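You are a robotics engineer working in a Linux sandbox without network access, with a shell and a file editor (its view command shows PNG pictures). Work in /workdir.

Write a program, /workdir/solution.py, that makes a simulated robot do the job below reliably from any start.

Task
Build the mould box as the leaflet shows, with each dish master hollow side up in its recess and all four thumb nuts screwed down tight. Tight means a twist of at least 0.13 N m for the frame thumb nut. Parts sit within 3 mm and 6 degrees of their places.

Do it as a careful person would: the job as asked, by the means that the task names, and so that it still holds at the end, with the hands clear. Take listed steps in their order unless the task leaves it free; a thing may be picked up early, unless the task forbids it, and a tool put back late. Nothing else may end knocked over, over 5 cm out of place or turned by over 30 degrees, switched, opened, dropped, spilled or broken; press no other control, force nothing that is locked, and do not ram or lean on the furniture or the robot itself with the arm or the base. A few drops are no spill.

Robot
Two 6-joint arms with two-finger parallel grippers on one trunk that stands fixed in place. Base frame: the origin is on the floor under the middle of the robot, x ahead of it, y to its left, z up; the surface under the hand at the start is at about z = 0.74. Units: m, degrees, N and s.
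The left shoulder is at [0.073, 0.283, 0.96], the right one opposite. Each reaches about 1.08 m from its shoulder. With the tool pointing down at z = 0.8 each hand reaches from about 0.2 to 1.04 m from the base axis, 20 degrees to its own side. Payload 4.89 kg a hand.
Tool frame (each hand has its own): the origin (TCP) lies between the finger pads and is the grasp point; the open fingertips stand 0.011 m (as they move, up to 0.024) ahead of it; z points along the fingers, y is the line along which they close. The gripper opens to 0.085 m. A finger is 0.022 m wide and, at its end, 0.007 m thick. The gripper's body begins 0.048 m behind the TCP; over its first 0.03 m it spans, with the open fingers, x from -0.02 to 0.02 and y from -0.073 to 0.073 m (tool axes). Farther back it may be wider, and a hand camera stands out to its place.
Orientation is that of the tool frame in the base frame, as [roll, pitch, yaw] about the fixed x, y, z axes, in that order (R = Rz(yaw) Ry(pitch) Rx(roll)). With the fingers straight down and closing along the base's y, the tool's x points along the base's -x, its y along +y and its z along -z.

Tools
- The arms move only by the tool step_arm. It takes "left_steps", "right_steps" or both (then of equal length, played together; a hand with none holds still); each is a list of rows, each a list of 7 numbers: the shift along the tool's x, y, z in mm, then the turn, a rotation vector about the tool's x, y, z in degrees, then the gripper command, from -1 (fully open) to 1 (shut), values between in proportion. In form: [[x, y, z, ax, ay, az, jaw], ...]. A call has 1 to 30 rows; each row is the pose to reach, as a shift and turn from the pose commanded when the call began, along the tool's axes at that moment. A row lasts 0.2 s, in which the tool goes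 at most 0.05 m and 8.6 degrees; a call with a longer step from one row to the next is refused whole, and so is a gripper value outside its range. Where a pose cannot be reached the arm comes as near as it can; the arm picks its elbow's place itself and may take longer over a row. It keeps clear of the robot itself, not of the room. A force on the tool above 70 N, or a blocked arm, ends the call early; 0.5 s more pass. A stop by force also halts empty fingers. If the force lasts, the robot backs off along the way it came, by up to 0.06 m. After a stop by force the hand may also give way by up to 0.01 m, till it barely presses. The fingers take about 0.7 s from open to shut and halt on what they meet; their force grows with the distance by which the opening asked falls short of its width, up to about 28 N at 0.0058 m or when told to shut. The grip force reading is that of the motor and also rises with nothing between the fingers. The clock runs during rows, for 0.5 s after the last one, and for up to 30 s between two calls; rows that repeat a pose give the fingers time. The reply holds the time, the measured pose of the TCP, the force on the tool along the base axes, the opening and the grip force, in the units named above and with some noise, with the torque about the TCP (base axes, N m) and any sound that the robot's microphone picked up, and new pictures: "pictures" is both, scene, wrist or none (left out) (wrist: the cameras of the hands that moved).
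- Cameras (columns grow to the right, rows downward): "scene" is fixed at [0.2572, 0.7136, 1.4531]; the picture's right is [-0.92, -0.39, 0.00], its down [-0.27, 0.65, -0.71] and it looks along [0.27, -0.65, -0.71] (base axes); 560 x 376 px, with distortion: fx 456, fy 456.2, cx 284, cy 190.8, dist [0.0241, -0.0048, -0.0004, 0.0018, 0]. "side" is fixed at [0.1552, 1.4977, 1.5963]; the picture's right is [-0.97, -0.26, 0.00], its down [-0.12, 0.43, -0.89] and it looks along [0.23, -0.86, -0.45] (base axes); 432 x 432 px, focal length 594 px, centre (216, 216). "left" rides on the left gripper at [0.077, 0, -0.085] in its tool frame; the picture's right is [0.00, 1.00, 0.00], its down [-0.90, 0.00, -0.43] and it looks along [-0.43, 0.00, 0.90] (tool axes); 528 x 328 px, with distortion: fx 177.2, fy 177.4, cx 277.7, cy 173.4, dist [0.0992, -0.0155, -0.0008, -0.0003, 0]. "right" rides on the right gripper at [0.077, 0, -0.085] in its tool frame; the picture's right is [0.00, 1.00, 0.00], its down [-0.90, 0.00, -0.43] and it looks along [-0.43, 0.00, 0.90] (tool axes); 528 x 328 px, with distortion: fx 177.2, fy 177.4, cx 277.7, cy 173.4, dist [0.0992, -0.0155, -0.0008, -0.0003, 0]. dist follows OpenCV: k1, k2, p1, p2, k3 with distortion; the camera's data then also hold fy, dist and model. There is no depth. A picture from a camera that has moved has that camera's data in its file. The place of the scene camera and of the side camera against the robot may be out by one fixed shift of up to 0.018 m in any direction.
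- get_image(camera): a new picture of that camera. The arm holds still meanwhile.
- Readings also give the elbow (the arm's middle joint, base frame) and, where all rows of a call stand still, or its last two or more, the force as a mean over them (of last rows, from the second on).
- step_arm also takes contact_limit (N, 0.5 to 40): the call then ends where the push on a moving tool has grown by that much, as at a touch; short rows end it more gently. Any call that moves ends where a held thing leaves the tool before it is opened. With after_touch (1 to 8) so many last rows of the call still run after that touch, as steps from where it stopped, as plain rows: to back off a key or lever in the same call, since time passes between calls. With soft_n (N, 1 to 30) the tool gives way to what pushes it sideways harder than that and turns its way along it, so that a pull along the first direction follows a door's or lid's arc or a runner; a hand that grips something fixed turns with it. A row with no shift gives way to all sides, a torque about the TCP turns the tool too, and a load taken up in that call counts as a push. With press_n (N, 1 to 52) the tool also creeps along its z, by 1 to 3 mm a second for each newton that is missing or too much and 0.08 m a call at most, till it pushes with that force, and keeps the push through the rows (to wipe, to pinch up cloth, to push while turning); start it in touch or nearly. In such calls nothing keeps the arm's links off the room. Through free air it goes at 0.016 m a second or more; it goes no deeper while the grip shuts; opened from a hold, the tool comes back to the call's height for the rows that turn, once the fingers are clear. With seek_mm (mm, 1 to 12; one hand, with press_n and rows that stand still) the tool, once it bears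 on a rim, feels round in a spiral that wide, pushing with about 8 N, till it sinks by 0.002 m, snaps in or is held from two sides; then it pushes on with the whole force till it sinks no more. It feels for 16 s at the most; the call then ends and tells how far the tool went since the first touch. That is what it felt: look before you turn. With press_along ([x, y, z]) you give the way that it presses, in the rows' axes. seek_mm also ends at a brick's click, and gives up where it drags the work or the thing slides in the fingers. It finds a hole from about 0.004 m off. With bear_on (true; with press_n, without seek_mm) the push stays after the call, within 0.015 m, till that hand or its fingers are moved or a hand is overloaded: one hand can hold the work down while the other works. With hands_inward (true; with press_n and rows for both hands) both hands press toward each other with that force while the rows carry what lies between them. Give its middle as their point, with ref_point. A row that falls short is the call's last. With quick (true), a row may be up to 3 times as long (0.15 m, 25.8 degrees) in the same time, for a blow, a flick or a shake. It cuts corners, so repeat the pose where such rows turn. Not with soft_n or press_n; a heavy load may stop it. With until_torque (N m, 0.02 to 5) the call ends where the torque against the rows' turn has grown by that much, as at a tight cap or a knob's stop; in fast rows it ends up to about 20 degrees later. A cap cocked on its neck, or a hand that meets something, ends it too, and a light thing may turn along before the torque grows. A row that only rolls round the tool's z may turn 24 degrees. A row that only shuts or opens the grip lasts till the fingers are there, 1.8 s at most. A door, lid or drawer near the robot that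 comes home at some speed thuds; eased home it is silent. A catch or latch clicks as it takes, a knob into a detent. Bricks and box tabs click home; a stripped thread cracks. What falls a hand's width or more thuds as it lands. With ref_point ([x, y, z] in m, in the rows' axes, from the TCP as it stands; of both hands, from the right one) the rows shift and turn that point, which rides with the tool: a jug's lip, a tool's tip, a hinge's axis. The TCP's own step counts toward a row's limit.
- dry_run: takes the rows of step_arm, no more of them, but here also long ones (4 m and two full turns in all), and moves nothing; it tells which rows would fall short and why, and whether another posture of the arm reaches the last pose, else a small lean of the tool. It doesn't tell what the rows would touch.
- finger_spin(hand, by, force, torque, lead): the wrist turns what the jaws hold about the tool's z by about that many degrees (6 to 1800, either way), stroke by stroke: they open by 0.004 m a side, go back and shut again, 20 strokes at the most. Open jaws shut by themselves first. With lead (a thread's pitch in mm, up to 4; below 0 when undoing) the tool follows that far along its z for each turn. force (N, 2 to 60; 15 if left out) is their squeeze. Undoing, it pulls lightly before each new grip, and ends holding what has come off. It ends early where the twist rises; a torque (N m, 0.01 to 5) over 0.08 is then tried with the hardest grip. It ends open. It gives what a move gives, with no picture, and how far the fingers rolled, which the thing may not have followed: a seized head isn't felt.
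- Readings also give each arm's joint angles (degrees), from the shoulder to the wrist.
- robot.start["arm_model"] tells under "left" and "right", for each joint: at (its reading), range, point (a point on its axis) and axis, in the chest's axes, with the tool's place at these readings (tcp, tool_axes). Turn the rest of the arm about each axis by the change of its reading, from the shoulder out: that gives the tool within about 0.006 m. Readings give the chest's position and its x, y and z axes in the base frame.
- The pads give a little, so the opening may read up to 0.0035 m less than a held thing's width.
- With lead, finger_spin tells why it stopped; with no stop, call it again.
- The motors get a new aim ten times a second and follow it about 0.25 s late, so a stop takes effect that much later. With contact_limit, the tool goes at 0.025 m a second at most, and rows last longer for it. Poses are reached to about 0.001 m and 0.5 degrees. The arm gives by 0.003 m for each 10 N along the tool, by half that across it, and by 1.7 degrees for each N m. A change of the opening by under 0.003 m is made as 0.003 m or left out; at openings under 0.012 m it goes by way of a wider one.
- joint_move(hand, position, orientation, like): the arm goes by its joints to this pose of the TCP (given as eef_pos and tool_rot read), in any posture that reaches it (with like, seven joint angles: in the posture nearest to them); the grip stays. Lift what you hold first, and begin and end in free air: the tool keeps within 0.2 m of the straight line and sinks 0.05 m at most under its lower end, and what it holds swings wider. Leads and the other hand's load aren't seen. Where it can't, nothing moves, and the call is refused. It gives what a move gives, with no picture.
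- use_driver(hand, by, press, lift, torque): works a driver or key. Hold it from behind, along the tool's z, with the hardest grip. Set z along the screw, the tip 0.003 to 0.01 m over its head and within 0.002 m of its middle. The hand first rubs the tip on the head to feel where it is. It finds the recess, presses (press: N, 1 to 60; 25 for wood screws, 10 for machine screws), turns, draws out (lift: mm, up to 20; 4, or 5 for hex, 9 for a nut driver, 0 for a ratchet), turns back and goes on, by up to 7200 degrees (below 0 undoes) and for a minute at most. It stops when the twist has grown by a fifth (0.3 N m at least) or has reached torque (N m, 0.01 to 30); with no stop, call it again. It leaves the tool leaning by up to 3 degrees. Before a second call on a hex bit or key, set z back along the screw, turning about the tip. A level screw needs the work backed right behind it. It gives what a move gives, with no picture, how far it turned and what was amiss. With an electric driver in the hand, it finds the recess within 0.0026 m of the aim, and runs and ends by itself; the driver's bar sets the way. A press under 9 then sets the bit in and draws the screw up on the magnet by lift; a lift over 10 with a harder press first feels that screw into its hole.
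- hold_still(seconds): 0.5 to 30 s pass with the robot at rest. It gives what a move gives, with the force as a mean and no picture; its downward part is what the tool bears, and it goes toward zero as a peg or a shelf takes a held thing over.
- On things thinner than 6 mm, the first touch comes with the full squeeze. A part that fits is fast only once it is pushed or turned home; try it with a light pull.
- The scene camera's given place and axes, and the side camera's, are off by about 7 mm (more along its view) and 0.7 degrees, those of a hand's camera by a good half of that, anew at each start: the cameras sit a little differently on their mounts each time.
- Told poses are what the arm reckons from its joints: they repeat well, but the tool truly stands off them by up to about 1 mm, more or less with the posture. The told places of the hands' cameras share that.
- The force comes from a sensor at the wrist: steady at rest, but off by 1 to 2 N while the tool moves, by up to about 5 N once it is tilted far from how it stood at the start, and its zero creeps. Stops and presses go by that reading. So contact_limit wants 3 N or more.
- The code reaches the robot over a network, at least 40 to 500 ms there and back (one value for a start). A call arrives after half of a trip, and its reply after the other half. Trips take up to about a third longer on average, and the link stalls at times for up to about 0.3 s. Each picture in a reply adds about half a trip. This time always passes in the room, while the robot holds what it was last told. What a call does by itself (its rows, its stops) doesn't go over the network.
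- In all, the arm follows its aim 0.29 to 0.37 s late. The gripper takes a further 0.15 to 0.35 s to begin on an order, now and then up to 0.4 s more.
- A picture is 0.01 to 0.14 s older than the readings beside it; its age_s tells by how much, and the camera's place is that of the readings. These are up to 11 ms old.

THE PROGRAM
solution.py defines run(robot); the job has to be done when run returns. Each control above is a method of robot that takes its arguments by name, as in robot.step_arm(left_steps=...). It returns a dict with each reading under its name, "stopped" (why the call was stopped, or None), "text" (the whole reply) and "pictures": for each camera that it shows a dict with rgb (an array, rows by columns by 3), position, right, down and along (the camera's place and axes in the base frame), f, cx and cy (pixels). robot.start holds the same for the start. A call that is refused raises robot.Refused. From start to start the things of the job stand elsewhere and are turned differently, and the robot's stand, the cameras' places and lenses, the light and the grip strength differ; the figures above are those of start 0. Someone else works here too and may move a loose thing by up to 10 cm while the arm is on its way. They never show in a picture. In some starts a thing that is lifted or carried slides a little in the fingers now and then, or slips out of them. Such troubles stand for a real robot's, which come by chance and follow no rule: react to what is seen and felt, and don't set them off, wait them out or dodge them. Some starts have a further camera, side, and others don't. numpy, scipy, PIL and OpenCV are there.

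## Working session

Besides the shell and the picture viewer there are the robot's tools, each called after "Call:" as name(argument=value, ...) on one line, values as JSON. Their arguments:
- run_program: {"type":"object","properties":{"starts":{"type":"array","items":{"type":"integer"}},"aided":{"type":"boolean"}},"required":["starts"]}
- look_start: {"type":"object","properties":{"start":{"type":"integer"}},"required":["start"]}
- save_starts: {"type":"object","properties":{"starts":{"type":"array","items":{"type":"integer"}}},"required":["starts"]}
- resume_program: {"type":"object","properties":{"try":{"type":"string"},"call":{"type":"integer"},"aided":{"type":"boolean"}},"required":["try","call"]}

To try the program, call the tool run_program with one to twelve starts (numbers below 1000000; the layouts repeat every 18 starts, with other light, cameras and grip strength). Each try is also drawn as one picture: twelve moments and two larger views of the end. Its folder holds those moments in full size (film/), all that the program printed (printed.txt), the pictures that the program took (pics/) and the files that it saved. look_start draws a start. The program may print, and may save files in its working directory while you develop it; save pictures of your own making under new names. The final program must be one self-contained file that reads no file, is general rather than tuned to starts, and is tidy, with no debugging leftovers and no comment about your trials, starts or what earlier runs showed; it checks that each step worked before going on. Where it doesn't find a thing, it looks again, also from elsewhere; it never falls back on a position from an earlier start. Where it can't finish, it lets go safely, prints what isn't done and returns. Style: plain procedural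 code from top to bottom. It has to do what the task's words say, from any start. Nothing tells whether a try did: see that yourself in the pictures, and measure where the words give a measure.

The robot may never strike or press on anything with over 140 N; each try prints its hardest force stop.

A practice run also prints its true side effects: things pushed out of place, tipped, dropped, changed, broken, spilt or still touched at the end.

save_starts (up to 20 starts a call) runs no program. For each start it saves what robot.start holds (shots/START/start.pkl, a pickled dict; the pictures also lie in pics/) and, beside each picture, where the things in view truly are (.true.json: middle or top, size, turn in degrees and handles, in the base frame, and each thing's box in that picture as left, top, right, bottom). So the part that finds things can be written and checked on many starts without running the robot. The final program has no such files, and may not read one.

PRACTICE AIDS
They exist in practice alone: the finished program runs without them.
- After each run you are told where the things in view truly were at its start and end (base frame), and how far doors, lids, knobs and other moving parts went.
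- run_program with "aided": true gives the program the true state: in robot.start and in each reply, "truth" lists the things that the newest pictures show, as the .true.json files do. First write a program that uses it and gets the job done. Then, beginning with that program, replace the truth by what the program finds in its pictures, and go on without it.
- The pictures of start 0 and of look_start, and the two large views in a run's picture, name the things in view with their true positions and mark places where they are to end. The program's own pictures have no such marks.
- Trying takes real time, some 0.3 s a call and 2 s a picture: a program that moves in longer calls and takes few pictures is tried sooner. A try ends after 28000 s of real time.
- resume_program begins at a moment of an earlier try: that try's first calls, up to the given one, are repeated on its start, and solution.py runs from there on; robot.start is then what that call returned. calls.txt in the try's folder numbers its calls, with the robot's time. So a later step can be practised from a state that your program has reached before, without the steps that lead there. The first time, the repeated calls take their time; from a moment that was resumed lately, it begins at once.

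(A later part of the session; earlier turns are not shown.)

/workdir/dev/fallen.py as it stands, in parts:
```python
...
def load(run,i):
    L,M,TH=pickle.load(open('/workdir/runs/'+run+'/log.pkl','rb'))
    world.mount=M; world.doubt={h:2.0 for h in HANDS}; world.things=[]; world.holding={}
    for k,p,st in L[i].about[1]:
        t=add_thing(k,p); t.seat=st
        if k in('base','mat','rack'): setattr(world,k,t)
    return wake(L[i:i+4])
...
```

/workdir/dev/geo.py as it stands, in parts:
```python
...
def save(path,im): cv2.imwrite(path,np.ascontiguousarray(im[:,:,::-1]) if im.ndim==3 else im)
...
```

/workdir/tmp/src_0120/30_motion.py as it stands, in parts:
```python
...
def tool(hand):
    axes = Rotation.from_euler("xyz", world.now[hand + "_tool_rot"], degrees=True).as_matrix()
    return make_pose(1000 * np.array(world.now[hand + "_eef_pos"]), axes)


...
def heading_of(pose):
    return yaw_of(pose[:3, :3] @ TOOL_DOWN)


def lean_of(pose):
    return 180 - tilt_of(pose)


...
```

Call:
run_program(starts=[2,9,13,16], aided=true)

```text
start 2: the program ran to its end; ended at 1139 s after 627 calls; force stops 0; side effects: none; picture: runs/029_start2/film.png
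truly, at the start (base frame, m): mould box base middle [0.647, -0.038, 0.792], turned -78.0 degrees; round dish master middle [0.415, 0.274, 0.761], turned 123.0 degrees; hexagonal dish master middle [0.462, 0.027, 0.761], turned 24.0 degrees; square dish master middle [0.451, 0.382, 0.757], turned -86.0 degrees; triangular dish master middle [0.372, 0.37, 0.754], turned 37.0 degrees; orange divider middle [0.434, -0.319, 0.773], turned -90.0 degrees; teal divider middle [0.486, -0.319, 0.773], turned -90.0 degrees; grooved corner post middle [0.395, -0.075, 0.776], turned -170.0 degrees; grooved corner post middle [0.488, 0.138, 0.776], turned 63.0 degrees; grooved corner post middle [0.488, -0.201, 0.776], turned -110.0 degrees; grooved corner post middle [0.397, -0.231, 0.776], turned 102.0 degrees; wall panel middle [0.538, -0.319, 0.775], turned -90.0 degrees; wall panel middle [0.59, -0.319, 0.775], turned -90.0 degrees; wall panel middle [0.642, -0.319, 0.775], turned -90.0 degrees; wall panel middle [0.694, -0.319, 0.775], turned -90.0 degrees; top frame middle [0.624, 0.236, 0.765], turned -90.0 degrees
truly, at the end (base frame, m): mould box base middle [0.668, -0.025, 0.789], turned -90.0 degrees; round dish master middle [0.415, 0.274, 0.761], turned 123.0 degrees; hexagonal dish master middle [0.462, 0.027, 0.761], turned 24.0 degrees; square dish master middle [0.625, 0.226, 0.761], turned 0.0 degrees; triangular dish master middle [0.467, -0.057, 0.761], turned 30.0 degrees; orange divider middle [0.434, -0.319, 0.773], turned -90.0 degrees; teal divider middle [0.486, -0.319, 0.773], turned -90.0 degrees; grooved corner post middle [0.395, -0.075, 0.776], turned -170.0 degrees; grooved corner post middle [0.488, 0.138, 0.776], turned 63.0 degrees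; grooved corner post middle [0.488, -0.201, 0.776], turned -110.0 degrees; grooved corner post middle [0.397, -0.231, 0.776], turned 102.0 degrees; wall panel middle [0.538, -0.319, 0.775], turned -90.0 degrees; wall panel middle [0.59, -0.319, 0.775], turned -90.0 degrees; wall panel middle [0.642, -0.319, 0.775], turned -90.0 degrees; wall panel middle [0.694, -0.319, 0.775], turned -90.0 degrees; top frame middle [0.623, 0.234, 0.765], turned -89.0 degrees

start 9: the program ran to its end; ended at 1058 s after 389 calls; force stops 0; side effects: none; picture: runs/029_start9/film.png
truly, at the start (base frame, m): mould box base middle [0.666, -0.084, 0.792], turned -90.0 degrees; round dish master middle [0.525, 0.216, 0.761], turned 67.0 degrees; hexagonal dish master middle [0.433, 0.252, 0.758], turned -87.0 degrees; square dish master middle [0.459, 0.311, 0.761], turned 99.0 degrees; triangular dish master middle [0.517, 0.086, 0.761], turned 56.0 degrees; orange divider middle [0.484, -0.369, 0.773], turned -90.0 degrees; teal divider middle [0.536, -0.369, 0.773], turned -90.0 degrees; grooved corner post middle [0.468, -0.05, 0.776], turned 20.0 degrees; grooved corner post middle [0.556, -0.249, 0.776], turned -179.0 degrees; grooved corner post middle [0.738, -0.226, 0.776], turned 116.0 degrees; grooved corner post middle [0.481, -0.172, 0.776], turned -113.0 degrees; wall panel middle [0.588, -0.369, 0.775], turned -90.0 degrees; wall panel middle [0.64, -0.369, 0.775], turned -90.0 degrees; wall panel middle [0.692, -0.369, 0.775], turned -90.0 degrees; wall panel middle [0.744, -0.369, 0.775], turned -90.0 degrees; top frame middle [0.674, 0.186, 0.765], turned -90.0 degrees
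truly, at the end (base frame, m): mould box base middle [0.666, -0.084, 0.792], turned -90.0 degrees; round dish master middle [0.525, 0.216, 0.761], turned 67.0 degrees; hexagonal dish master middle [0.433, 0.252, 0.758], turned -87.0 degrees; square dish master middle [0.664, 0.176, 0.769], turned 90.0 degrees; triangular dish master middle [0.517, 0.086, 0.761], turned 56.0 degrees; orange divider middle [0.484, -0.369, 0.773], turned -90.0 degrees; teal divider middle [0.536, -0.369, 0.773], turned -90.0 degrees; grooved corner post middle [0.468, -0.05, 0.776], turned 20.0 degrees; grooved corner post middle [0.556, -0.249, 0.776], turned -179.0 degrees; grooved corner post middle [0.738, -0.226, 0.776], turned 116.0 degrees; grooved corner post middle [0.481, -0.172, 0.776], turned -113.0 degrees; wall panel middle [0.588, -0.369, 0.775], turned -90.0 degrees; wall panel middle [0.64, -0.369, 0.775], turned -90.0 degrees; wall panel middle [0.692, -0.369, 0.775], turned -90.0 degrees; wall panel middle [0.744, -0.369, 0.775], turned -90.0 degrees; top frame middle [0.679, 0.189, 0.765], turned -89.0 degrees

start 13: the program ran to its end; ended at 1454 s after 644 calls; force stops 0; side effects: none; picture: runs/029_start13/film.png
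truly, at the start (base frame, m): mould box base middle [0.571, -0.004, 0.792], turned -90.0 degrees; round dish master middle [0.427, 0.311, 0.761], turned -121.0 degrees; hexagonal dish master middle [0.404, 0.115, 0.761], turned -75.0 degrees; square dish master middle [0.331, 0.126, 0.757], turned 103.0 degrees; triangular dish master middle [0.39, -0.066, 0.761], turned -45.0 degrees; orange divider middle [0.39, -0.29, 0.773], turned -90.0 degrees; teal divider middle [0.442, -0.29, 0.773], turned -90.0 degrees; grooved corner post middle [0.37, -0.124, 0.776], turned -95.0 degrees; grooved corner post middle [0.41, -0.173, 0.776], turned 40.0 degrees; grooved corner post middle [0.586, -0.145, 0.776], turned -159.0 degrees; grooved corner post middle [0.331, -0.173, 0.767], turned -173.0 degrees; wall panel middle [0.494, -0.29, 0.775], turned -90.0 degrees; wall panel middle [0.546, -0.289, 0.775], turned -90.0 degrees; wall panel middle [0.598, -0.289, 0.775], turned -90.0 degrees; wall panel middle [0.65, -0.289, 0.775], turned -90.0 degrees; top frame middle [0.579, 0.266, 0.765], turned -90.0 degrees
truly, at the end (base frame, m): mould box base middle [0.571, -0.004, 0.792], turned -90.0 degrees; round dish master middle [0.39, 0.209, 0.772], turned 120.0 degrees; hexagonal dish master middle [0.404, 0.116, 0.761], turned -75.0 degrees; square dish master middle [0.386, 0.335, 0.769], turned 151.0 degrees; triangular dish master middle [0.392, -0.065, 0.761], turned -47.0 degrees; orange divider middle [0.39, -0.29, 0.773], turned -90.0 degrees; teal divider middle [0.442, -0.29, 0.773], turned -90.0 degrees; grooved corner post middle [0.37, -0.124, 0.776], turned -95.0 degrees; grooved corner post middle [0.411, -0.173, 0.776], turned 40.0 degrees;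 grooved corner post middle [0.587, -0.145, 0.776], turned -159.0 degrees; grooved corner post middle [0.335, -0.167, 0.767], turned -173.0 degrees; wall panel middle [0.494, -0.29, 0.775], turned -90.0 degrees; wall panel middle [0.546, -0.289, 0.775], turned -90.0 degrees; wall panel middle [0.598, -0.289, 0.775], turned -90.0 degrees; wall panel middle [0.65, -0.289, 0.775], turned -90.0 degrees; top frame middle [0.576, 0.266, 0.765], turned -90.0 degrees

start 16: the program ran to its end; ended at 969 s after 525 calls; force stops 0; side effects: none; picture: runs/029_start16/film.png
truly, at the start (base frame, m): mould box base middle [0.647, 0.012, 0.792], turned -110.0 degrees; round dish master middle [0.43, 0.284, 0.761], turned -74.0 degrees; hexagonal dish master middle [0.391, 0.137, 0.759], turned -14.0 degrees; square dish master middle [0.403, 0.363, 0.761], turned 169.0 degrees; triangular dish master middle [0.469, 0.174, 0.761], turned -13.0 degrees; orange divider middle [0.434, -0.283, 0.773], turned -91.0 degrees; teal divider middle [0.486, -0.284, 0.773], turned -91.0 degrees; grooved corner post middle [0.554, -0.167, 0.776], turned -108.0 degrees; grooved corner post middle [0.398, -0.337, 0.776], turned -168.0 degrees; grooved corner post middle [0.472, 0.108, 0.776], turned -18.0 degrees; grooved corner post middle [0.726, -0.166, 0.776], turned 46.0 degrees; wall panel middle [0.538, -0.284, 0.775], turned -91.0 degrees; wall panel middle [0.59, -0.285, 0.775], turned -91.0 degrees; wall panel middle [0.642, -0.285, 0.775], turned -91.0 degrees; wall panel middle [0.694, -0.286, 0.775], turned -91.0 degrees; top frame middle [0.629, 0.27, 0.765], turned -91.0 degrees
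truly, at the end (base frame, m): mould box base middle [0.646, 0.012, 0.792], turned -110.0 degrees; round dish master middle [0.427, 0.262, 0.761], turned -113.0 degrees; hexagonal dish master middle [0.391, 0.137, 0.759], turned -14.0 degrees; square dish master middle [0.631, 0.24, 0.761], turned 180.0 degrees; triangular dish master middle [0.469, 0.174, 0.761], turned -13.0 degrees; orange divider middle [0.434, -0.283, 0.773], turned -91.0 degrees; teal divider middle [0.486, -0.284, 0.773], turned -91.0 degrees; grooved corner post middle [0.554, -0.167, 0.776], turned -108.0 degrees; grooved corner post middle [0.398, -0.337, 0.776], turned -168.0 degrees; grooved corner post middle [0.472, 0.108, 0.776], turned -18.0 degrees; grooved corner post middle [0.726, -0.166, 0.776], turned 46.0 degrees; wall panel middle [0.538, -0.284, 0.775], turned -91.0 degrees; wall panel middle [0.59, -0.285, 0.775], turned -91.0 degrees; wall panel middle [0.642, -0.285, 0.775], turned -91.0 degrees; wall panel middle [0.694, -0.286, 0.775], turned -91.0 degrees; top frame middle [0.624, 0.268, 0.765], turned -90.0 degrees
```

```bash
cd /workdir; grep -v "ABOUT\|gripped\|  hold" runs/029_start2/notes.txt | cut -c1-150 | head -150
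```

```text
   74 #51 survey [ 0.3  0.2  0.5 -0.  -0.1 -0.1]
   74 #51 === MISFLIP nut
   74 #51 STEP nut tilt 180
  111 #57   mottle [3.  5.5]
  111 #57   refit nut view 25 [451.7  90.8 755.1] tilt 0 moved [-0.2 -1.   0. ] 0.76
  140 #64 relay nut right cost 153 open 38 width 21.3 grip 26 heading -10 lean 30 -> heading 30 [473.8 -74.1 761.4]
  146 #67   slid [-6.  -0.   3.7 -0.  -4.7  0. ] 0.52 [-0.4 -1.   1.2] w 21.3
  153 #71     right hand out of reach, approached as far as the arm can row 5 (row 5: joint 3 at its end (1 is at the shoulder); short by 0.02 m and 0
  156 #74     right hand out of reach, approached as far as the arm can row 2 (row 2: joint 3 at its end (1 is at the shoulder); short by 0.029 m and 
  156 #75   refit nut view 29 [468.1 -74.1 748.9] tilt 90 moved [ -5.3   0.2 -12.5] 0.69
  156 #75 STEP nut tilt 90
  162 #77     right hand out of reach, approached as far as the arm can row 1 (row 1: joint 3 at its end (1 is at the shoulder); short by 0.01 m and 0
  178 #87   refit nut view 31 [474.3 -70.6 759.8] tilt 90 moved [ 6.2  3.5 10.9] 0.49
  182 #91   refit nut view 32 [474.4 -70.7 760. ] tilt 90 moved [ 0.1 -0.2  0.2] 0.61
  191 #98 relay nut right cost 121 open 38 width 22.1 grip 26 heading 27 lean 30 -> heading 0 [433.8 185.9 759.5]
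  206 #108   mottle [19.3 21.5]
  206 #108   refit nut view 36 [439.3 186.  755. ] tilt 180 moved [ 5.2  0.7 -4.5] 0.84
  206 #108 === RIGHT nut tilt 180
  206 #108 STEP nut tilt 180
  221 #115   mottle [22.5 15.3]
  221 #115   refit nut view 38 [440.4 186.3 754.9] tilt 180 moved [ 1.   0.3 -0.1] 0.82
  235 #123 relay nut left cost 124 open 38 width 22.1 grip 26 heading 29 lean 60 -> heading -0 [473.8 -74.1 761.4]
  253 #133   refit nut view 42 [474.6 -70.6 760.8] tilt 71 moved [ 1.1  2.7 -0.6] 0.63
  253 #133 STEP nut tilt 71
  260 #139   refit nut view 44 [474.3 -71.7 759.9] tilt 90 moved [-0.3 -1.  -1. ] 0.66
  264 #143   refit nut view 45 [475.3 -72.1 759.7] tilt 90 moved [ 0.9 -0.4 -0.1] 0.60
  274 #150 relay nut left cost 115 open 38 width 21.6 grip 26 heading 3 lean 45 -> heading 0 [433.8 185.9 759.5]
  290 #160   mottle [2.7 4. ]
  290 #160   refit nut view 49 [427.  186.4 755.1] tilt 0 moved [-6.6  1.  -4.4] 0.83
  290 #160 === END tilt 0
  290 #160 === MISFLIP nut
  290 #160 STEP nut tilt 180
  301 #166   mottle [2.8 7.9]
  301 #166   refit nut view 51 [528.2 364.1 755.1] tilt 0 moved [-0.4 -0.7 -0.1] 0.77
  308 #170   mottle [2.9 5.7]
  308 #170   refit nut view 52 [528.2 364.1 755.1] tilt 0 moved [ 0.  0. -0.] 0.81
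  325 #178 relay nut left cost 126 open 38 width 21.6 grip 26 heading 67 lean 60 -> heading -0 [473.8 -74.1 761.4]
  346 #189   refit nut view 56 [472.  -72.2 760.7] tilt 106 moved [-1.3  2.6 -0.7] 0.65
  346 #189 STEP nut tilt 74
  354 #195   refit nut view 58 [472.5 -72.1 759.8] tilt 90 moved [ 0.5  0.1 -0.9] 0.68
  357 #199   refit nut view 59 [472.7 -72.  760. ] tilt 87 moved [0.2 0.1 0.2] 0.65
  368 #206 relay nut left cost 136 open 38 width 22.1 grip 25 heading -4 lean 49 -> heading -11 [ 433.8 -154.1  759.3]
  384 #216   mottle [22.1  9. ]
  384 #216   refit nut view 63 [ 428.4 -154.3  754.9] tilt 0 moved [-5.5 -0.7 -4.4] 0.84
  384 #216 STEP nut tilt 180
  396 #222   mottle [21.4 20.3]
  396 #222   refit nut view 65 [ 428.6 -154.   754.9] tilt 180 moved [ 0.2  0.2 -0. ] 0.83
  422 #226   mottle [21.5 26.3]
  422 #226   refit nut view 66 [ 428.3 -154.4  754.9] tilt 180 moved [-0.3 -0.3  0. ] 0.75
  446 #230   mottle [22.8 25.3]
  446 #230   refit nut view 67 [ 427.9 -154.   754.9] tilt 180 moved [-0.4  0.4 -0. ] 0.76
  474 #237 relay nut left cost 153 open 38 width 21.6 grip 26 heading 6 lean 30 -> heading 30 [473.8 -74.1 761.4]
  492 #247   refit nut view 71 [475.4 -74.5 760.3] tilt 96 moved [ 1.4 -0.6 -1.1] 0.68
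  492 #247 STEP nut tilt 84
  498 #253   refit nut view 73 [475.7 -74.7 759.8] tilt 90 moved [ 0.3 -0.1 -0.6] 0.62
  508 #260 relay nut left cost 120 open 38 width 21.3 grip 26 heading 31 lean 45 -> heading 0 [ 433.8 -154.1  759.3]
  525 #270   mottle [22.3 23.2]
  525 #270   refit nut view 77 [ 427.9 -153.6  754.9] tilt 180 moved [-6.1 -0.1 -4.4] 0.83
  525 #270 === RIGHT nut tilt 180
  525 #270 STEP nut tilt 180
  563 #276   mottle [11.3 15. ]
  563 #276   refit nut view 79 [ 427.5 -153.7  754.9] tilt 180 moved [-0.4 -0.1 -0. ] 0.79
  592 #283 relay nut left cost 156 open 38 width 22.1 grip 26 heading -42 lean 30 -> heading 30 [473.8 -74.1 761.4]
  612 #294   refit nut view 83 [475.  -77.3 759.9] tilt 90 moved [ 1.4 -2.9 -1.6] 0.66
  612 #294 STEP nut tilt 90
  620 #300   refit nut view 85 [476.2 -76.1 759.7] tilt 90 moved [ 1.2  1.3 -0.2] 0.59
  628 #307 relay nut left cost 126 open 38 width 22.1 grip 26 heading 36 lean 30 -> heading 0 [ 433.8 -154.1  759.3]
  644 #317   mottle [4.4 2.5]
  644 #317   refit nut view 89 [ 438.5 -154.6  755. ] tilt 0 moved [ 4.7 -0.3 -4.3] 0.85
  644 #317 === END tilt 0
  644 #317 === MISFLIP nut
  644 #317 STEP nut tilt 180
  656 #323   mottle [2.7 2.9]
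  656 #323   refit nut view 91 [594.3 265.9 755.1] tilt 0 moved [-0.6  0.2  0. ] 0.75
  669 #331 relay nut left cost 125 open 38 width 22.1 grip 26 heading -56 lean 60 -> heading -0 [473.8 -74.1 761.4]
  689 #342   refit nut view 95 [472.7 -82.8 760.8] tilt 109 moved [-0.9 -8.9 -0.6] 0.57
  689 #342 STEP nut tilt 71
  696 #348   refit nut view 97 [471.6 -82.9 760. ] tilt 95 moved [-1.2 -0.1 -0.8] 0.57
  705 #355 relay nut left cost 127 open 38 width 21.6 grip 26 heading -6 lean 40 -> heading 0 [613.8 225.9 759.6]
  722 #365   mottle [24.4 25.8]
  722 #365   refit nut view 101 [606.  226.3 755. ] tilt 180 moved [-8.  -0.1 -4.6] 0.84
  722 #365 === RIGHT nut tilt 180
  722 #365 STEP nut tilt 180
  737 #371   mottle [20.9 19.8]
  737 #371   refit nut view 103 [606.2 226.1 754.9] tilt 180 moved [ 0.2 -0.2 -0.1] 0.82
  755 #379 relay nut left cost 128 open 38 width 21.6 grip 26 heading 69 lean 60 -> heading -0 [473.8 -74.1 761.4]
  775 #390   refit nut view 107 [473.8 -76.3 760.8] tilt 69 moved [-0.4 -1.1 -0.6] 0.58
  775 #390 STEP nut tilt 69
  784 #396   refit nut view 109 [472.9 -76.6 760.1] tilt 89 moved [-0.9 -0.3 -0.7] 0.71
  788 #400   refit nut view 110 [474.  -76.4 759.8] tilt 90 moved [ 1.1  0.1 -0.3] 0.59
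  798 #407 relay nut left cost 136 open 38 width 21.6 grip 26 heading -5 lean 45 -> heading 0 [ 493.8 -134.1  759.4]
  814 #417   mottle [2.5 3.5]
  814 #417   refit nut view 114 [ 486.8 -134.3  755.1] tilt 0 moved [-7.4 -0.5 -4.3] 0.84
  814 #417 === END tilt 0
  814 #417 === MISFLIP square dish
  814 #417 STEP square dish tilt 165
  824 #423   refit square dish view 116 [451.  382.1 757.1] tilt 16 moved [ 0.2  0.3 -0.1] 0.82
  836 #431 relay square dish left cost 136 open 56 width 40.0 grip 26 heading -86 lean 59 -> heading 0 [473.8 -54.1 770.6]
  857 #442   refit square dish view 120 [472.6 -54.4 769. ] tilt 90 moved [-1.4 -0.3 -1.6] 0.79
  857 #442 STEP square dish tilt 90
  864 #448   refit square dish view 122 [472.6 -54.2 769.1] tilt 90 moved [-0.   0.1  0.1] 0.80
  873 #455 relay square dish left cost 151 open 56 width 40.0 grip 26 heading -1 lean 45 -> heading 0 [613.8 225.9 770.9]
  878 #457   slid [ 1.  -0.   1.1 -0.   3.5 -0. ] 0.13 [ 0.9 -0.8 -1.1] w 40.0
  890 #465   refit square dish view 126 [603.3 225.6 760.7] tilt 180 moved [-10.3   0.  -10.1] 0.89
  890 #465 === RIGHT square dish tilt 180
  890 #465 STEP square dish tilt 180
  898 #471   refit square dish view 128 [603.4 225.6 760.9] tilt 0 moved [0.1 0.  0.2] 0.72
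  909 #478 relay square dish left cost 162 open 56 width 40.0 grip 25 heading 1 lean 45 -> heading 0 [473.8 -54.1 770.6]
  914 #480   slid [ 0.4 -0.   2.1  0.1  5.8 -0.1] 0.14 [-2.1  1.4 -1.2] w 40.0
  925 #488   refit square dish view 132 [477.6 -54.3 769. ] tilt 90 moved [ 2.9  0.  -1.6] 0.78
  925 #488 STEP square dish tilt 90
  933 #494   refit square dish view 134 [477.9 -54.2 769.1] tilt 90 moved [0.4 0.  0.2] 0.76
  942 #501 relay square dish left cost 159 open 56 width 40.0 grip 26 heading 0 lean 30 -> heading 0 [613.8 225.9 770.9]
  958 #511   refit square dish view 138 [624.7 225.8 760.9] tilt 0 moved [ 10.8   0.2 -10. ] 0.92
  958 #511 === END tilt 0
  958 #511 === MISFLIP triangular dish
  958 #511 STEP triangular dish tilt 160
  968 #517   refit triangular dish view 140 [378.6 374.2 756.1] tilt 21 moved [0.2 0.1 0.1] 0.79
  979 #524 relay triangular dish left cost 483 open 58 width 42.1 grip 26 heading 3 lean 10 -> heading 0 [473.8 -54.1 760.6]
  997 #534   refit triangular dish view 144 [474.  -53.4 761. ] tilt 0 moved [-0.2  0.7  0.3] 0.87
  997 #534 STEP triangular dish tilt 180
 1004 #540   refit triangular dish view 146 [473.9 -53.7 761.1] tilt 0 moved [-0.1 -0.3  0.1] 0.84
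 1015 #547 relay triangular dish left cost 465 open 58 width 42.1 grip 26 heading 1 lean 0 -> heading 0 [473.8 225.9 760.7]
 1030 #557   refit triangular dish view 150 [473.7 225.6 760.9] tilt 0 moved [-0.2 -0.1  0.2] 0.87
 1030 #557 STEP triangular dish tilt 180
 1039 #563   refit triangular dish view 152 [473.9 225.7 761. ] tilt 0 moved [0.2 0.2 0.1] 0.86
 1049 #570 relay triangular dish left cost 443 open 58 width 42.1 grip 26 heading -0 lean 0 -> heading 0 [473.8 -54.1 760.6]
 1065 #580   refit triangular dish view 156 [474.4 -53.5 760.9] tilt 0 moved [0.4 0.4 0.3] 0.87
 1065 #580 STEP triangular dish tilt 180
 1073 #586   refit triangular dish view 158 [474.3 -53.6 760.9] tilt 0 moved [-0.1 -0.1 -0. ] 0.85
 1084 #593 relay triangular dish left cost 465 open 58 width 42.1 grip 25 heading 2 lean 0 -> heading 0 [473.8 225.9 760.7]
 1099 #603   refit triangular dish view 162 [473.  225.1 760.9] tilt 0 moved [-0.6 -0.1  0.2] 0.88
 1099 #603 STEP triangular dish tilt 180
 1108 #609   refit triangular dish view 164 [473.3 225.2 760.8] tilt 0 moved [ 0.3  0.1 -0.1] 0.87
 1118 #616 relay triangular dish left cost 443 open 58 width 42.1 grip 25 heading -0 lean 0 -> heading 0 [473.8 -54.1 760.6]
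 1122 #618   slid [-1.8 -0.3  1.7  0.   0.9 -0. ] 0.24 [ 0.7 -0.9 -1.3] w 42.1
 1134 #626   refit triangular dish view 168 [473.9 -53.4 760.9] tilt 0 moved [0.2 0.5 0.3] 0.88
 1134 #626 === RIGHT triangular dish tilt 0
 1134 #626 === END tilt 0
```

View /workdir/runs/029_start2/film.png

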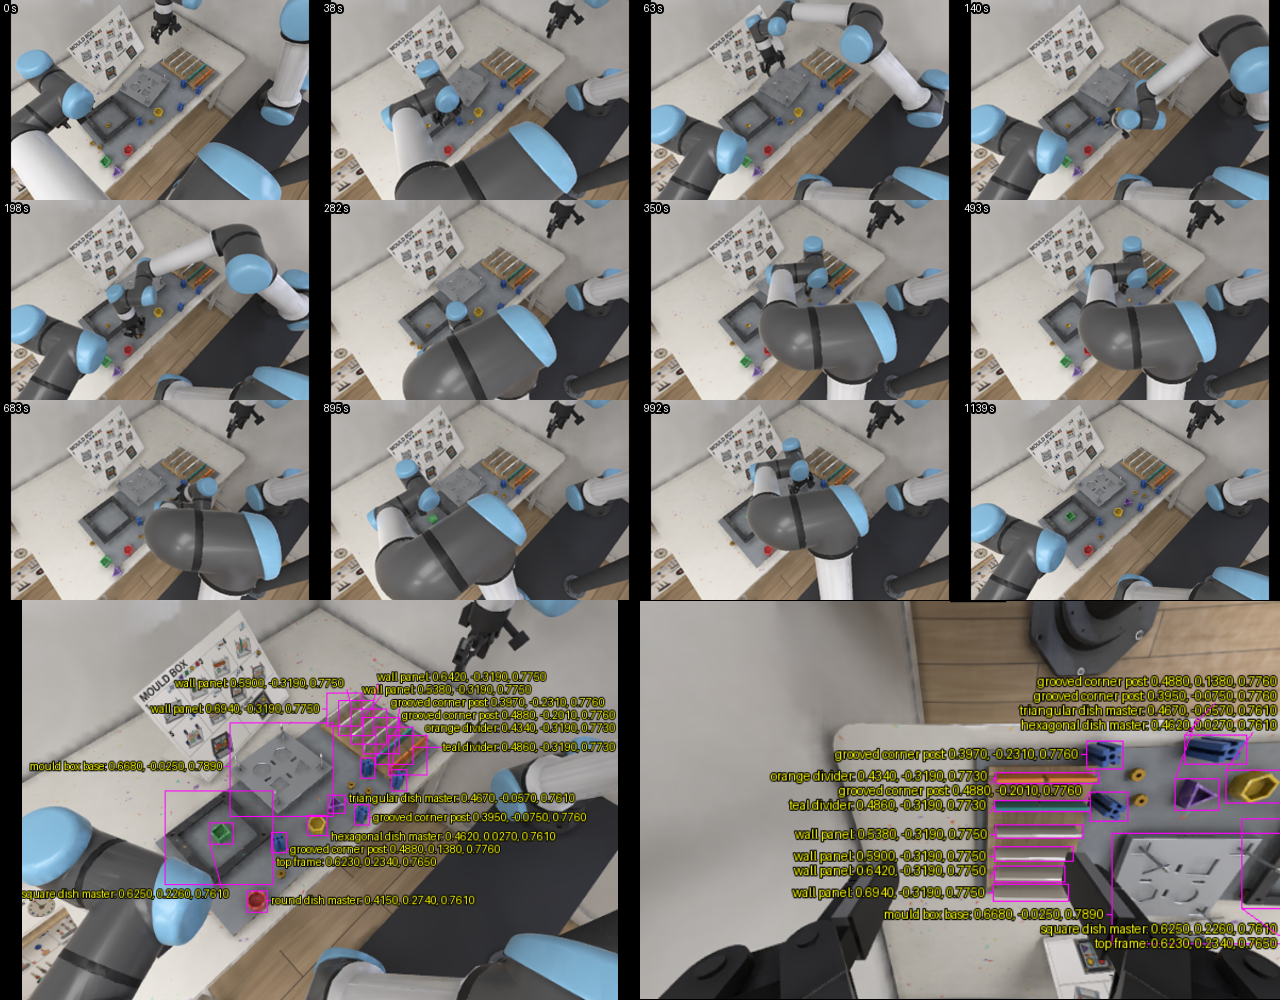

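```bash
cd /workdir; cat > tmp/n8.py <<'E'
exec(open('dev/off.py').read())
for run in sys.argv[1:]:
    V,M,TH=pickle.load(open(run+'/log.pkl','rb')); last={}
    for i,v in enumerate(V):
        for t in v.truth or []:
            if t['name'] in('mould box base','top frame'):
                c=np.r_[1000*np.array(t['centre']),t.get('yaw',t.get('turn',0))]
                if t['name'] in last and np.abs(c-last[t['name']][1]).max()>0.9: print(run,t['name'],'view',last[t['name']][0],'->',i,'t %.0f-%.0f'%(V[last[t['name']][0]].t,v.t),c-last[t['name']][1],'tool',v.tool[:3,3],'h %.0f lean %.0f'%(heading_of(v.tool),lean_of(v.tool)))
                last[t['name']]=(i,c)
print(V[30].truth[0])
E
python3 tmp/n8.py runs/029_start*; for s in 9 13 16; do echo "== $s"; grep -v "ABOUT\|gripped\|  hold\|mottle\|STEP\|refit" runs/029_start$s/notes.txt | cut -c1-140; done
```

```text
runs/029_start13 top frame view 44 -> 45 t 475-503 [-1. -1.  0.  0.] tool [402.3 213.2 884.3] h -0 lean 0
runs/029_start13 top frame view 114 -> 115 t 1190-1202 [-2.  1.  0.  0.] tool [387.8 334.5 772.5] h 5 lean 60
runs/029_start16 mould box base view 41 -> 42 t 238-260 [-1.  0.  0.  0.] tool [429.1 -98.9 884. ] h -0 lean 0
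runs/029_start16 top frame view 57 -> 58 t 367-383 [ 0. -1.  0.  1.] tool [607.9 254.8 772.2] h 58 lean 60
runs/029_start16 top frame view 70 -> 71 t 454-473 [ 0. -2.  0.  0.] tool [652.8 256.2 772.1] h 107 lean 60
runs/029_start16 top frame view 94 -> 95 t 671-682 [-3.  1.  0.  0.] tool [442.8 283.  772.2] h -7 lean 60
runs/029_start16 top frame view 106 -> 107 t 746-758 [-2.  0.  0.  0.] tool [437.1 262.2 772.5] h -3 lean 60
runs/029_start2 mould box base view 27 -> 28 t 146-155 [ 21.  13.  -3. -12.] tool [572.2 -18.3 826.3] h 30 lean 65
runs/029_start2 top frame view 38 -> 39 t 221-234 [-2. -1.  0.  0.] tool [455.4 193.4 772.1] h 29 lean 59
runs/029_start2 top frame view 39 -> 40 t 234-240 [1. 1. 0. 0.] tool [458.7 -74.7 809.2] h 0 lean 31
runs/029_start2 top frame view 91 -> 92 t 656-668 [-2.  2.  0.  0.] tool [604.3 252.1 772.6] h -56 lean 60
runs/029_start2 top frame view 92 -> 93 t 668-676 [ 1. -1.  0.  0.] tool [456.7 -74.4 808.4] h 0 lean 31
runs/029_start2 top frame view 103 -> 104 t 737-753 [-1. -4.  0.  0.] tool [612.6 241.6 773.2] h 69 lean 60
runs/029_start2 top frame view 104 -> 105 t 753-762 [2. 1. 0. 1.] tool [454.7 -73.6 807.7] h -0 lean 31
runs/029_start9 top frame view 42 -> 43 t 398-410 [0. 1. 0. 0.] tool [582.4 112.8 833.9] h 69 lean 61
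runs/029_start9 top frame view 54 -> 55 t 541-553 [2. 1. 0. 0.] tool [733.3 296.2 834. ] h 60 lean 65
runs/029_start9 top frame view 78 -> 79 t 783-795 [3. 1. 0. 1.] tool [733.7 296.3 834. ] h 60 lean 66
{'name': 'mould box base', 'centre': [0.666, -0.084, 0.792], 'size': [0.216, 0.216, 0.087], 'yaw': -90.0, 'tilt': 0, 'foot_top_z': [0.749, 0.835]}
== 9
   43 #19     left hand out of reach, approached as far as the arm can row 5 (row 5: joint 3 at its end (1 is at the shoulder); short by 0.0
  100 #51 survey [-0.1  0.2 -0.3 -0.1 -0.4 -0.1]
  100 #51 === MISFLIP nut
  184 #71 TROUBLE the fingers met something on the way to the nut 
  244 #90   missed [-0.4 -0.6 -0.1] w 0.0
  249 #93 TROUBLE the grip missed the nut 
  264 #99 TROUBLE the nut is not where it was 
  279 #107 === RIGHT nut tilt 180
  390 #127 relay nut left cost 242 open 38 width 21.6 grip 36 heading 130 lean 30 -> heading 69 [503.7  16.  761.3]
  442 #151 relay nut left cost 132 open 38 width 21.2 grip 36 heading 59 lean 46 -> heading -30 [ 503.9 -104.   759.2]
  466 #162 === END tilt 0
  466 #162 === MISFLIP nut
  531 #175 relay nut left cost 183 open 38 width 22.0 grip 36 heading -69 lean 30 -> heading 60 [663.6 176.1 761.4]
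  541 #178   slid [-5.6  0.1  8.2 -0.  -4.3  0. ] 0.12 [-0.5 -1.5 -0.6] w 21.2
  583 #199 relay nut left cost 158 open 38 width 21.2 grip 36 heading 65 lean 33 -> heading 0 [503.7  16.  759.3]
  604 #209 === RIGHT nut tilt 180
  658 #223 relay nut left cost 167 open 38 width 21.2 grip 36 heading 91 lean 60 -> heading 0 [663.6 176.1 761.4]
  708 #247 relay nut left cost 150 open 38 width 21.2 grip 36 heading -0 lean 28 -> heading -30 [503.7  16.  759.3]
  729 #257 === END tilt 0
  729 #257 === MISFLIP nut
  775 #270 relay nut left cost 184 open 38 width 22.0 grip 36 heading -6 lean 30 -> heading 60 [663.6 176.1 761.4]
  783 #273   slid [-5.5  0.1  8.  -0.  -6.   0. ] 0.12 [-2.5 -2.  -1. ] w 22.0
  834 #298 relay nut left cost 189 open 38 width 22.0 grip 35 heading 68 lean 43 -> heading 0 [523.6 156.  759.4]
  856 #309 === RIGHT nut tilt 180
  936 #331 relay nut left cost 152 open 38 width 21.6 grip 36 heading 3 lean 60 -> heading 0 [663.6 176.1 761.4]
  980 #354 relay nut left cost 161 open 38 width 22.0 grip 36 heading 1 lean 30 -> heading 0 [523.6 156.  759.4]
 1001 #364 === END tilt 0
 1001 #364 === MISFLIP square dish
 1028 #378 relay square dish left cost 170 open 56 width 40.0 grip 36 heading 10 lean 60 -> heading 0 [663.6 176.1 770.6]
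 1033 #380   slid [ 0.5  0.2 -0.8  0.   2.7  0. ] 0.23 [ 0.2  0.  -0.3] w 40.0
 1050 #388 NO PLAN
 1050 #388 NO PLAN
 1050 #388 NO PLAN
 1050 #388 NO PLAN
 1050 #388 === RIGHT square dish tilt 90
 1050 #388 NO PLAN
 1050 #388 NO PLAN
 1050 #388 NO PLAN
 1050 #388 NO PLAN
 1050 #388 NO PLAN
 1050 #388 === END tilt 90
 1050 #388 === MISFLIP triangular dish
 1050 #388 NO PLAN
 1050 #388 NO PLAN
 1050 #388 NO PLAN
 1050 #388 NO PLAN
 1050 #388 NO PLAN
 1050 #388 === RIGHT triangular dish tilt 0
 1050 #388 === END tilt 0
== 13
   80 #51 survey [ 0.1 -0.3 -0.5  0.1  0.2 -0. ]
   80 #51 === MISFLIP nut
  140 #62    stop: stopped in row 6 (right hand): the arm was blocked (forearm on something outside); the commanded pose is now the measured
  141 #63 TROUBLE the fingers met something on the way to the nut 
  294 #95 TROUBLE the fingers met something on the way to the nut 
  401 #119 relay nut left cost 159 open 38 width 21.5 grip 43 heading 14 lean 30 -> heading 90 [388.8  14.8 761.5]
  408 #122   slid [-8.2 -0.   4.9  0.  -1.4 -0. ] 0.61 [ 1.9 -0.7  1.1] w 21.5
  443 #143 relay nut left cost 114 open 38 width 21.5 grip 42 heading -95 lean 45 -> heading 0 [407.9 214.9 759.6]
  463 #154 === RIGHT nut tilt 180
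  489 #166   missed [ 0.1 -1.3  5.1] w 0.0
  494 #169 TROUBLE the grip missed the nut 
  507 #175 TROUBLE the nut is not where it was 
  520 #183 === END tilt 0
  520 #183 === MISFLIP nut
  574 #199    stop: stopped in row 1 (left hand): the held thing left the tool; the commanded pose is now the measured one
  574 #199   missed [-2.7 -0.9 -0.1] w 0.0
  578 #202 TROUBLE the grip missed the nut 
  604 #208     right hand out of reach, approached as far as the arm can row 8 (row 8: the arm would meet the other arm; short by 0.006 m an
  646 #228 relay nut right cost 454 open 33 width 22.0 grip 43 heading 5 lean 1 -> heading 0 [388.8  14.8 754.6]
  686 #247     right hand out of reach, approached as far as the arm can row 11 (row 11: joint 3 at its end (1 is at the shoulder); short by
  706 #257 TROUBLE the fingers met something on the way to the nut 
  725 #266     right hand out of reach, approached as far as the arm can row 13 (row 13: joint 3 at its end (1 is at the shoulder); short by
  737 #272 TROUBLE the fingers met something on the way to the nut 
  750 #274     right hand out of reach, approached as far as the arm can row 1 (row 1: joint 3 at its end (1 is at the shoulder); short by 0
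  758 #279     right hand out of reach, approached as far as the arm can row 2 (row 2: joint 3 at its end (1 is at the shoulder); short by 0
  765 #287     right hand out of reach, approached as far as the arm can row 1 (row 1: joint 3 at its end (1 is at the shoulder); short by 0
  767 #289     right hand out of reach, approached as far as the arm can row 3 (row 3: joint 3 at its end (1 is at the shoulder); short by 0
  767 #290 NO PLAN
  767 #290 === RIGHT nut tilt 0
  767 #290 === END tilt 0
  767 #290 === MISFLIP nut
  871 #309 relay nut left cost 168 open 38 width 21.3 grip 43 heading -73 lean 30 -> heading 0 [387.9 214.8 761.6]
  878 #312   slid [-7.7 -0.   5.1  0.  -3.3 -0. ] 0.53 [ 1.2 -0.5  2. ] w 21.3
  913 #334    stop: stopped in row 1 (left hand): the held thing left the tool; the commanded pose is now the measured one
  913 #334   missed [-1.6  0.3 -0.9] w 0.0
  918 #337 TROUBLE the grip missed the nut 
  948 #357 relay nut right cost 159 open 38 width 21.5 grip 43 heading 42 lean 30 -> heading 0 [408.6  54.9 759.5]
  968 #367 === RIGHT nut tilt 180
 1021 #383 relay nut left cost 156 open 38 width 21.5 grip 43 heading -116 lean 60 -> heading 30 [387.9 214.8 761.6]
 1062 #407 relay nut left cost 137 open 38 width 21.5 grip 43 heading 28 lean 45 -> heading 0 [567.7 255.6 759.8]
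 1081 #417 === END tilt 0
 1081 #417 === MISFLIP round dish
 1103 #431 relay round dish left cost 158 open 62 width 46.7 grip 42 heading -1 lean 60 -> heading 30 [387.8 214.8 773.8]
 1153 #462 relay round dish left cost 151 open 62 width 46.0 grip 43 heading 30 lean 45 -> heading 0 [387.3 334.8 772.9]
 1170 #472 === RIGHT round dish tilt 180
 1204 #494 relay round dish left cost 158 open 62 width 46.5 grip 42 heading 4 lean 60 -> heading 30 [387.8 214.8 773.8]
 1251 #525 relay round dish left cost 160 open 62 width 46.7 grip 42 heading 33 lean 32 -> heading 0 [387.3 334.8 772.9]
 1306 #557 relay round dish left cost 163 open 62 width 46.7 grip 43 heading -69 lean 59 -> heading 30 [387.8 214.8 773.8]
 1350 #585 relay round dish left cost 158 open 62 width 46.5 grip 43 heading 24 lean 48 -> heading 0 [387.3 334.8 772.9]
 1392 #609 relay round dish left cost 158 open 62 width 46.7 grip 42 heading 5 lean 60 -> heading 30 [387.8 214.8 773.8]
 1411 #619 === END tilt 90
 1411 #619 === MISFLIP square dish
 1429 #632 relay square dish left cost 169 open 56 width 40.0 grip 43 heading 12 lean 33 -> heading 60 [387.3 334.8 770.9]
 1449 #643 NO PLAN
 1449 #643 NO PLAN
 1449 #643 NO PLAN
 1449 #643 NO PLAN
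 1449 #643 === RIGHT square dish tilt 90
 1449 #643 NO PLAN
 1449 #643 NO PLAN
 1449 #643 NO PLAN
 1449 #643 NO PLAN
 1449 #643 NO PLAN
 1449 #643 === END tilt 90
== 16
   78 #51 survey [-0.2 -0.1 -1.1  0.1  0.1  0.3]
   78 #51 === MISFLIP nut
  140 #70 relay nut left cost 124 open 38 width 21.6 grip 22 heading 91 lean 60 -> heading -0 [436.3   1.4 761.1]
  180 #94 relay nut left cost 126 open 38 width 21.3 grip 22 heading 2 lean 35 -> heading 9 [435.6 -98.6 759.1]
  185 #96   slid [-2.7  0.   4.1 -0.   4.2  0. ] 0.14 [ 0.5 -0.9 -0.6] w 21.3
  198 #104 === RIGHT nut tilt 180
  217 #115 TROUBLE the fingers met something on the way to the nut 
  249 #130 TROUBLE the fingers met something on the way to the nut 
  281 #144 relay nut left cost 124 open 38 width 21.6 grip 22 heading 79 lean 60 -> heading -0 [436.3   1.4 761.1]
  319 #168 relay nut left cost 109 open 38 width 21.6 grip 22 heading 4 lean 45 -> heading -0 [435.6 -98.6 759.1]
  323 #170   slid [-4.8 -0.   7.9 -0.  -9.4  0. ] 0.15 [-0.5 -0.5  0.1] w 21.6
  336 #178 === END tilt 0
  336 #178 === MISFLIP nut
  385 #200 relay nut left cost 122 open 38 width 22.1 grip 22 heading 58 lean 60 -> heading -0 [436.3   1.4 761.1]
  423 #224    stop: stopped in row 3 (left hand): the held thing left the tool; the commanded pose is now the measured one
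  423 #224 TROUBLE the nut has slipped out of the fingers 
  428 #225     heard thud
  435 #232 LOST
  435 #232 === MISFLIP nut
  474 #247 relay nut left cost 128 open 38 width 21.3 grip 23 heading 106 lean 60 -> heading -0 [436.3   1.4 761.1]
  514 #271 relay nut left cost 113 open 38 width 21.3 grip 22 heading -1 lean 45 -> heading -0 [ 495.5 -119.   759.2]
  518 #273   slid [ 0.3  0.  -0.7  0.  -4.8 -0. ] 0.14 [-0.5 -0.1  0.3] w 21.3
  532 #281 === RIGHT nut tilt 180
  605 #298 relay nut right cost 142 open 38 width 21.3 grip 22 heading 117 lean 60 -> heading -0 [436.3   1.4 761.1]
  643 #322 relay nut right cost 117 open 38 width 21.6 grip 22 heading 2 lean 28 -> heading -0 [ 495.5 -119.   759.2]
  647 #324   slid [ -5.3  -0.    6.9  -0.  -17.5   0. ] 0.20 [-0.8 -0.2 -1.6] w 21.3
  660 #332 === END tilt 0
  660 #332 === MISFLIP round dish
  684 #347 relay round dish left cost 113 open 62 width 46.0 grip 22 heading -7 lean 60 -> heading -0 [436.3   1.4 773.3]
  689 #349   slid [-0.1 -0.1 -0.4 -0.   2.7 -0. ] 0.17 [ 0.1 -1.3 -0.7] w 46.0
  720 #370 relay round dish left cost 114 open 62 width 46.8 grip 22 heading -5 lean 46 -> heading -0 [438.2 261.4 772.2]
  737 #380 === RIGHT round dish tilt 180
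  759 #394 relay round dish left cost 112 open 62 width 46.8 grip 22 heading -3 lean 60 -> heading -0 [436.3   1.4 773.3]
  764 #396   slid [-0.   0.  -0.5 -0.   2.7 -0. ] 0.13 [-0.2 -1.6  0. ] w 46.8
  802 #421 relay round dish left cost 112 open 62 width 46.0 grip 21 heading -1 lean 45 -> heading -0 [438.2 261.4 772.2]
  806 #423   slid [ 0.1 -0.   0.1 -0.1  2.2  0.2] 0.13 [-1.1 -0.8  0.3] w 46.0
  820 #431 === END tilt 0
  820 #431 === MISFLIP square dish
  841 #445 relay square dish left cost 114 open 56 width 40.0 grip 22 heading -11 lean 60 -> heading -0 [436.3   1.4 770.3]
  877 #468 relay square dish left cost 190 open 56 width 40.0 grip 22 heading -0 lean 45 -> heading -0 [618.  240.1 770.4]
  894 #478 === RIGHT square dish tilt 180
  913 #491 relay square dish left cost 120 open 56 width 40.0 grip 22 heading 0 lean 45 -> heading -0 [436.3   1.4 770.3]
  947 #514 relay square dish left cost 190 open 56 width 40.0 grip 22 heading -0 lean 45 -> heading -0 [618.  240.1 770.4]
  965 #524 === END tilt 0
```

```bash
cd /workdir; ls shots | head -3; python3 - <<'E'
import pickle,glob,numpy as np
np.set_printoptions(precision=4,suppress=True,linewidth=200)
s=pickle.load(open(sorted(glob.glob('shots/*/start.pkl'))[0],'rb'))
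for h in ('left','right'):
    m=s['arm_model'][h]; print(h)
    for k,v in m.items():
        if isinstance(v,list) and isinstance(v[0],dict):
            for j in v: print('  ',j)
        else: print('  ',k,v)
print({k:v for k,v in s.items() if k not in('pictures','arm_model','text','truth')})
E
grep -h mottle runs/029_start*/notes.txt | sed 's/.*mottle//' | tr -d '[]' | awk '{a=$1;b=$2; if(b=="")b=a; m=(a<b)?a:b; x=(a<b)?b:a; printf "%.0f/%.0f\n", m,x}' | sort -n | tr '\n' ' '
```

```text
0
1
10
left
   at [-5.25, 13.96, 0.0, 80.14, 94.14, 89.95, -5.25]
   range [[-170.0, 170.0], [-95.0, 112.0], [0.0, 0.0], [2.0, 164.0], [-66.0, 273.0], [-170.0, 170.0], [-175.0, 175.0]]
   point [[0.06, 0.42, 0.0], [0.0726, 0.2826, 0.0], [0.0726, 0.2826, 0.0], [0.1627, 0.4224, 0.4125], [0.5521, 0.4581, 0.3844], [0.5637, 0.3317, 0.3844], [0.6633, 0.3407, 0.2845]]
   axis [[0.0, 0.0, -1.0], [-0.0914, 0.9958, 0.0], [0.0, 0.0, 0.0], [-0.0914, 0.9958, 0.0], [0.0914, -0.9958, 0.0], [0.9958, 0.0914, 0.0006], [-0.0007, 0.0008, 1.0]]
   slides [False, False, False, False, False, False, False]
   tcp [0.6634, 0.3406, 0.1424]
   tool_axes [[-1.0, 0.0002, -0.0007], [0.0002, 1.0, -0.0008], [0.0007, -0.0008, -1.0]]
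right
   at [15.69, 7.34, 0.0, 94.3, 101.69, 90.0, 15.72]
   range [[-170.0, 170.0], [-95.0, 112.0], [0.0, 0.0], [2.0, 164.0], [-66.0, 273.0], [-170.0, 170.0], [-175.0, 175.0]]
   point [[0.06, -0.42, 0.0], [0.0227, -0.2871, 0.0], [0.0227, -0.2871, 0.0], [0.1104, -0.3986, 0.4215], [0.48, -0.2948, 0.3424], [0.4457, -0.1725, 0.3424], [0.542, -0.1454, 0.2425]]
   axis [[0.0, 0.0, 1.0], [-0.2704, 0.9628, 0.0], [0.0, 0.0, 0.0], [-0.2704, 0.9628, 0.0], [0.2704, -0.9628, 0.0], [-0.9628, -0.2704, -0.0009], [0.0009, 0.0002, -1.0]]
   slides [False, False, False, False, False, False, False]
   tcp [0.5422, -0.1454, 0.1005]
   tool_axes [[-1.0, 0.0006, -0.0009], [0.0006, 1.0, 0.0002], [0.0009, 0.0002, -1.0]]
{'stopped': None, 't': 0.0, 'left_eef_pos': [0.6635, 0.3408, 1.1024], 'left_tool_rot': [180.0, 0.0, -180.0], 'left_ft_force': [0.0, 0.0, 0.0], 'left_torque': [0.0, 0.0, 0.0], 'left_gripper_width': 0.0851, 'left_gripper_force': 0.1, 'left_joint angles': [-5.2, 14.0, 0.0, 80.1, 94.1, 89.9, -5.3], 'left_elbow': [0.1628, 0.422, 1.372], 'right_eef_pos': [0.5422, -0.1455, 1.0604], 'right_tool_rot': [180.0, 0.1, 180.0], 'right_ft_force': [0.0, 0.0, 0.0], 'right_torque': [0.0, 0.0, 0.0], 'right_gripper_width': 0.0851, 'right_gripper_force': 0.1, 'right_joint angles': [15.7, 7.3, 0.0, 94.3, 101.7, 90.0, 15.7], 'right_elbow': [0.11, -0.3989, 1.382], 'chest position': [-0.0002, 0.0, 0.96], 'chest axes': [[1.0, 0.0, 0.0], [0.0, 1.0, 0.0], [0.0, 0.0, 1.0]]}
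2/11 2/3 2/3 2/3 2/3 2/3 2/3 2/4 2/4 2/4 2/4 2/5 2/5 2/5 2/5 2/5 2/6 2/8 3/3 3/3 3/4 3/4 3/4 3/4 3/4 3/5 3/5 3/5 3/6 3/6 3/6 3/6 3/6 3/7 3/8 3/8 3/8 3/9 4/10 4/5 4/5 4/7 4/7 4/8 5/7 5/7 7/13 8/9 9/22 11/15 15/17 15/20 15/22 16/19 16/22 17/21 17/23 18/21 18/21 19/22 19/23 20/21 20/21 20/22 21/27 21/28 22/22 22/22 22/23 22/23 22/25 22/26 23/25 24/25 24/26 25/25 
```

```bash
cd /workdir; ls runs/029_start2/film runs/029_start16/film; python3 - <<'E'
from PIL import Image
import glob
fs=['runs/029_start2/film/03_140s.png']+[glob.glob('runs/029_start%d/film/%02d*'%(s,k))[0] for s,k in ((16,5),(16,9),(13,3))]
ims=[Image.open(f).convert('RGB') for f in fs]; print(ims[0].size,fs)
w,h=ims[0].size; o=Image.new('RGB',(2*w,2*h))
for i,m in enumerate(ims): o.paste(m,((i%2)*w,(i//2)*h))
o.save('tmp/a.png')
E
```

```text
runs/029_start16/film:
00_0s.png
01_29s.png
02_66s.png
03_119s.png
04_172s.png
05_223s.png
06_310s.png
07_385s.png
08_553s.png
09_697s.png
10_910s.png
11_969s.png

runs/029_start2/film:
00_0s.png
01_38s.png
02_63s.png
03_140s.png
04_198s.png
05_282s.png
06_350s.png
07_493s.png
08_683s.png
09_895s.png
10_992s.png
11_1139s.png
(640, 400) ['runs/029_start2/film/03_140s.png', 'runs/029_start16/film/05_223s.png', 'runs/029_start16/film/09_697s.png', 'runs/029_start13/film/03_120s.png']
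```

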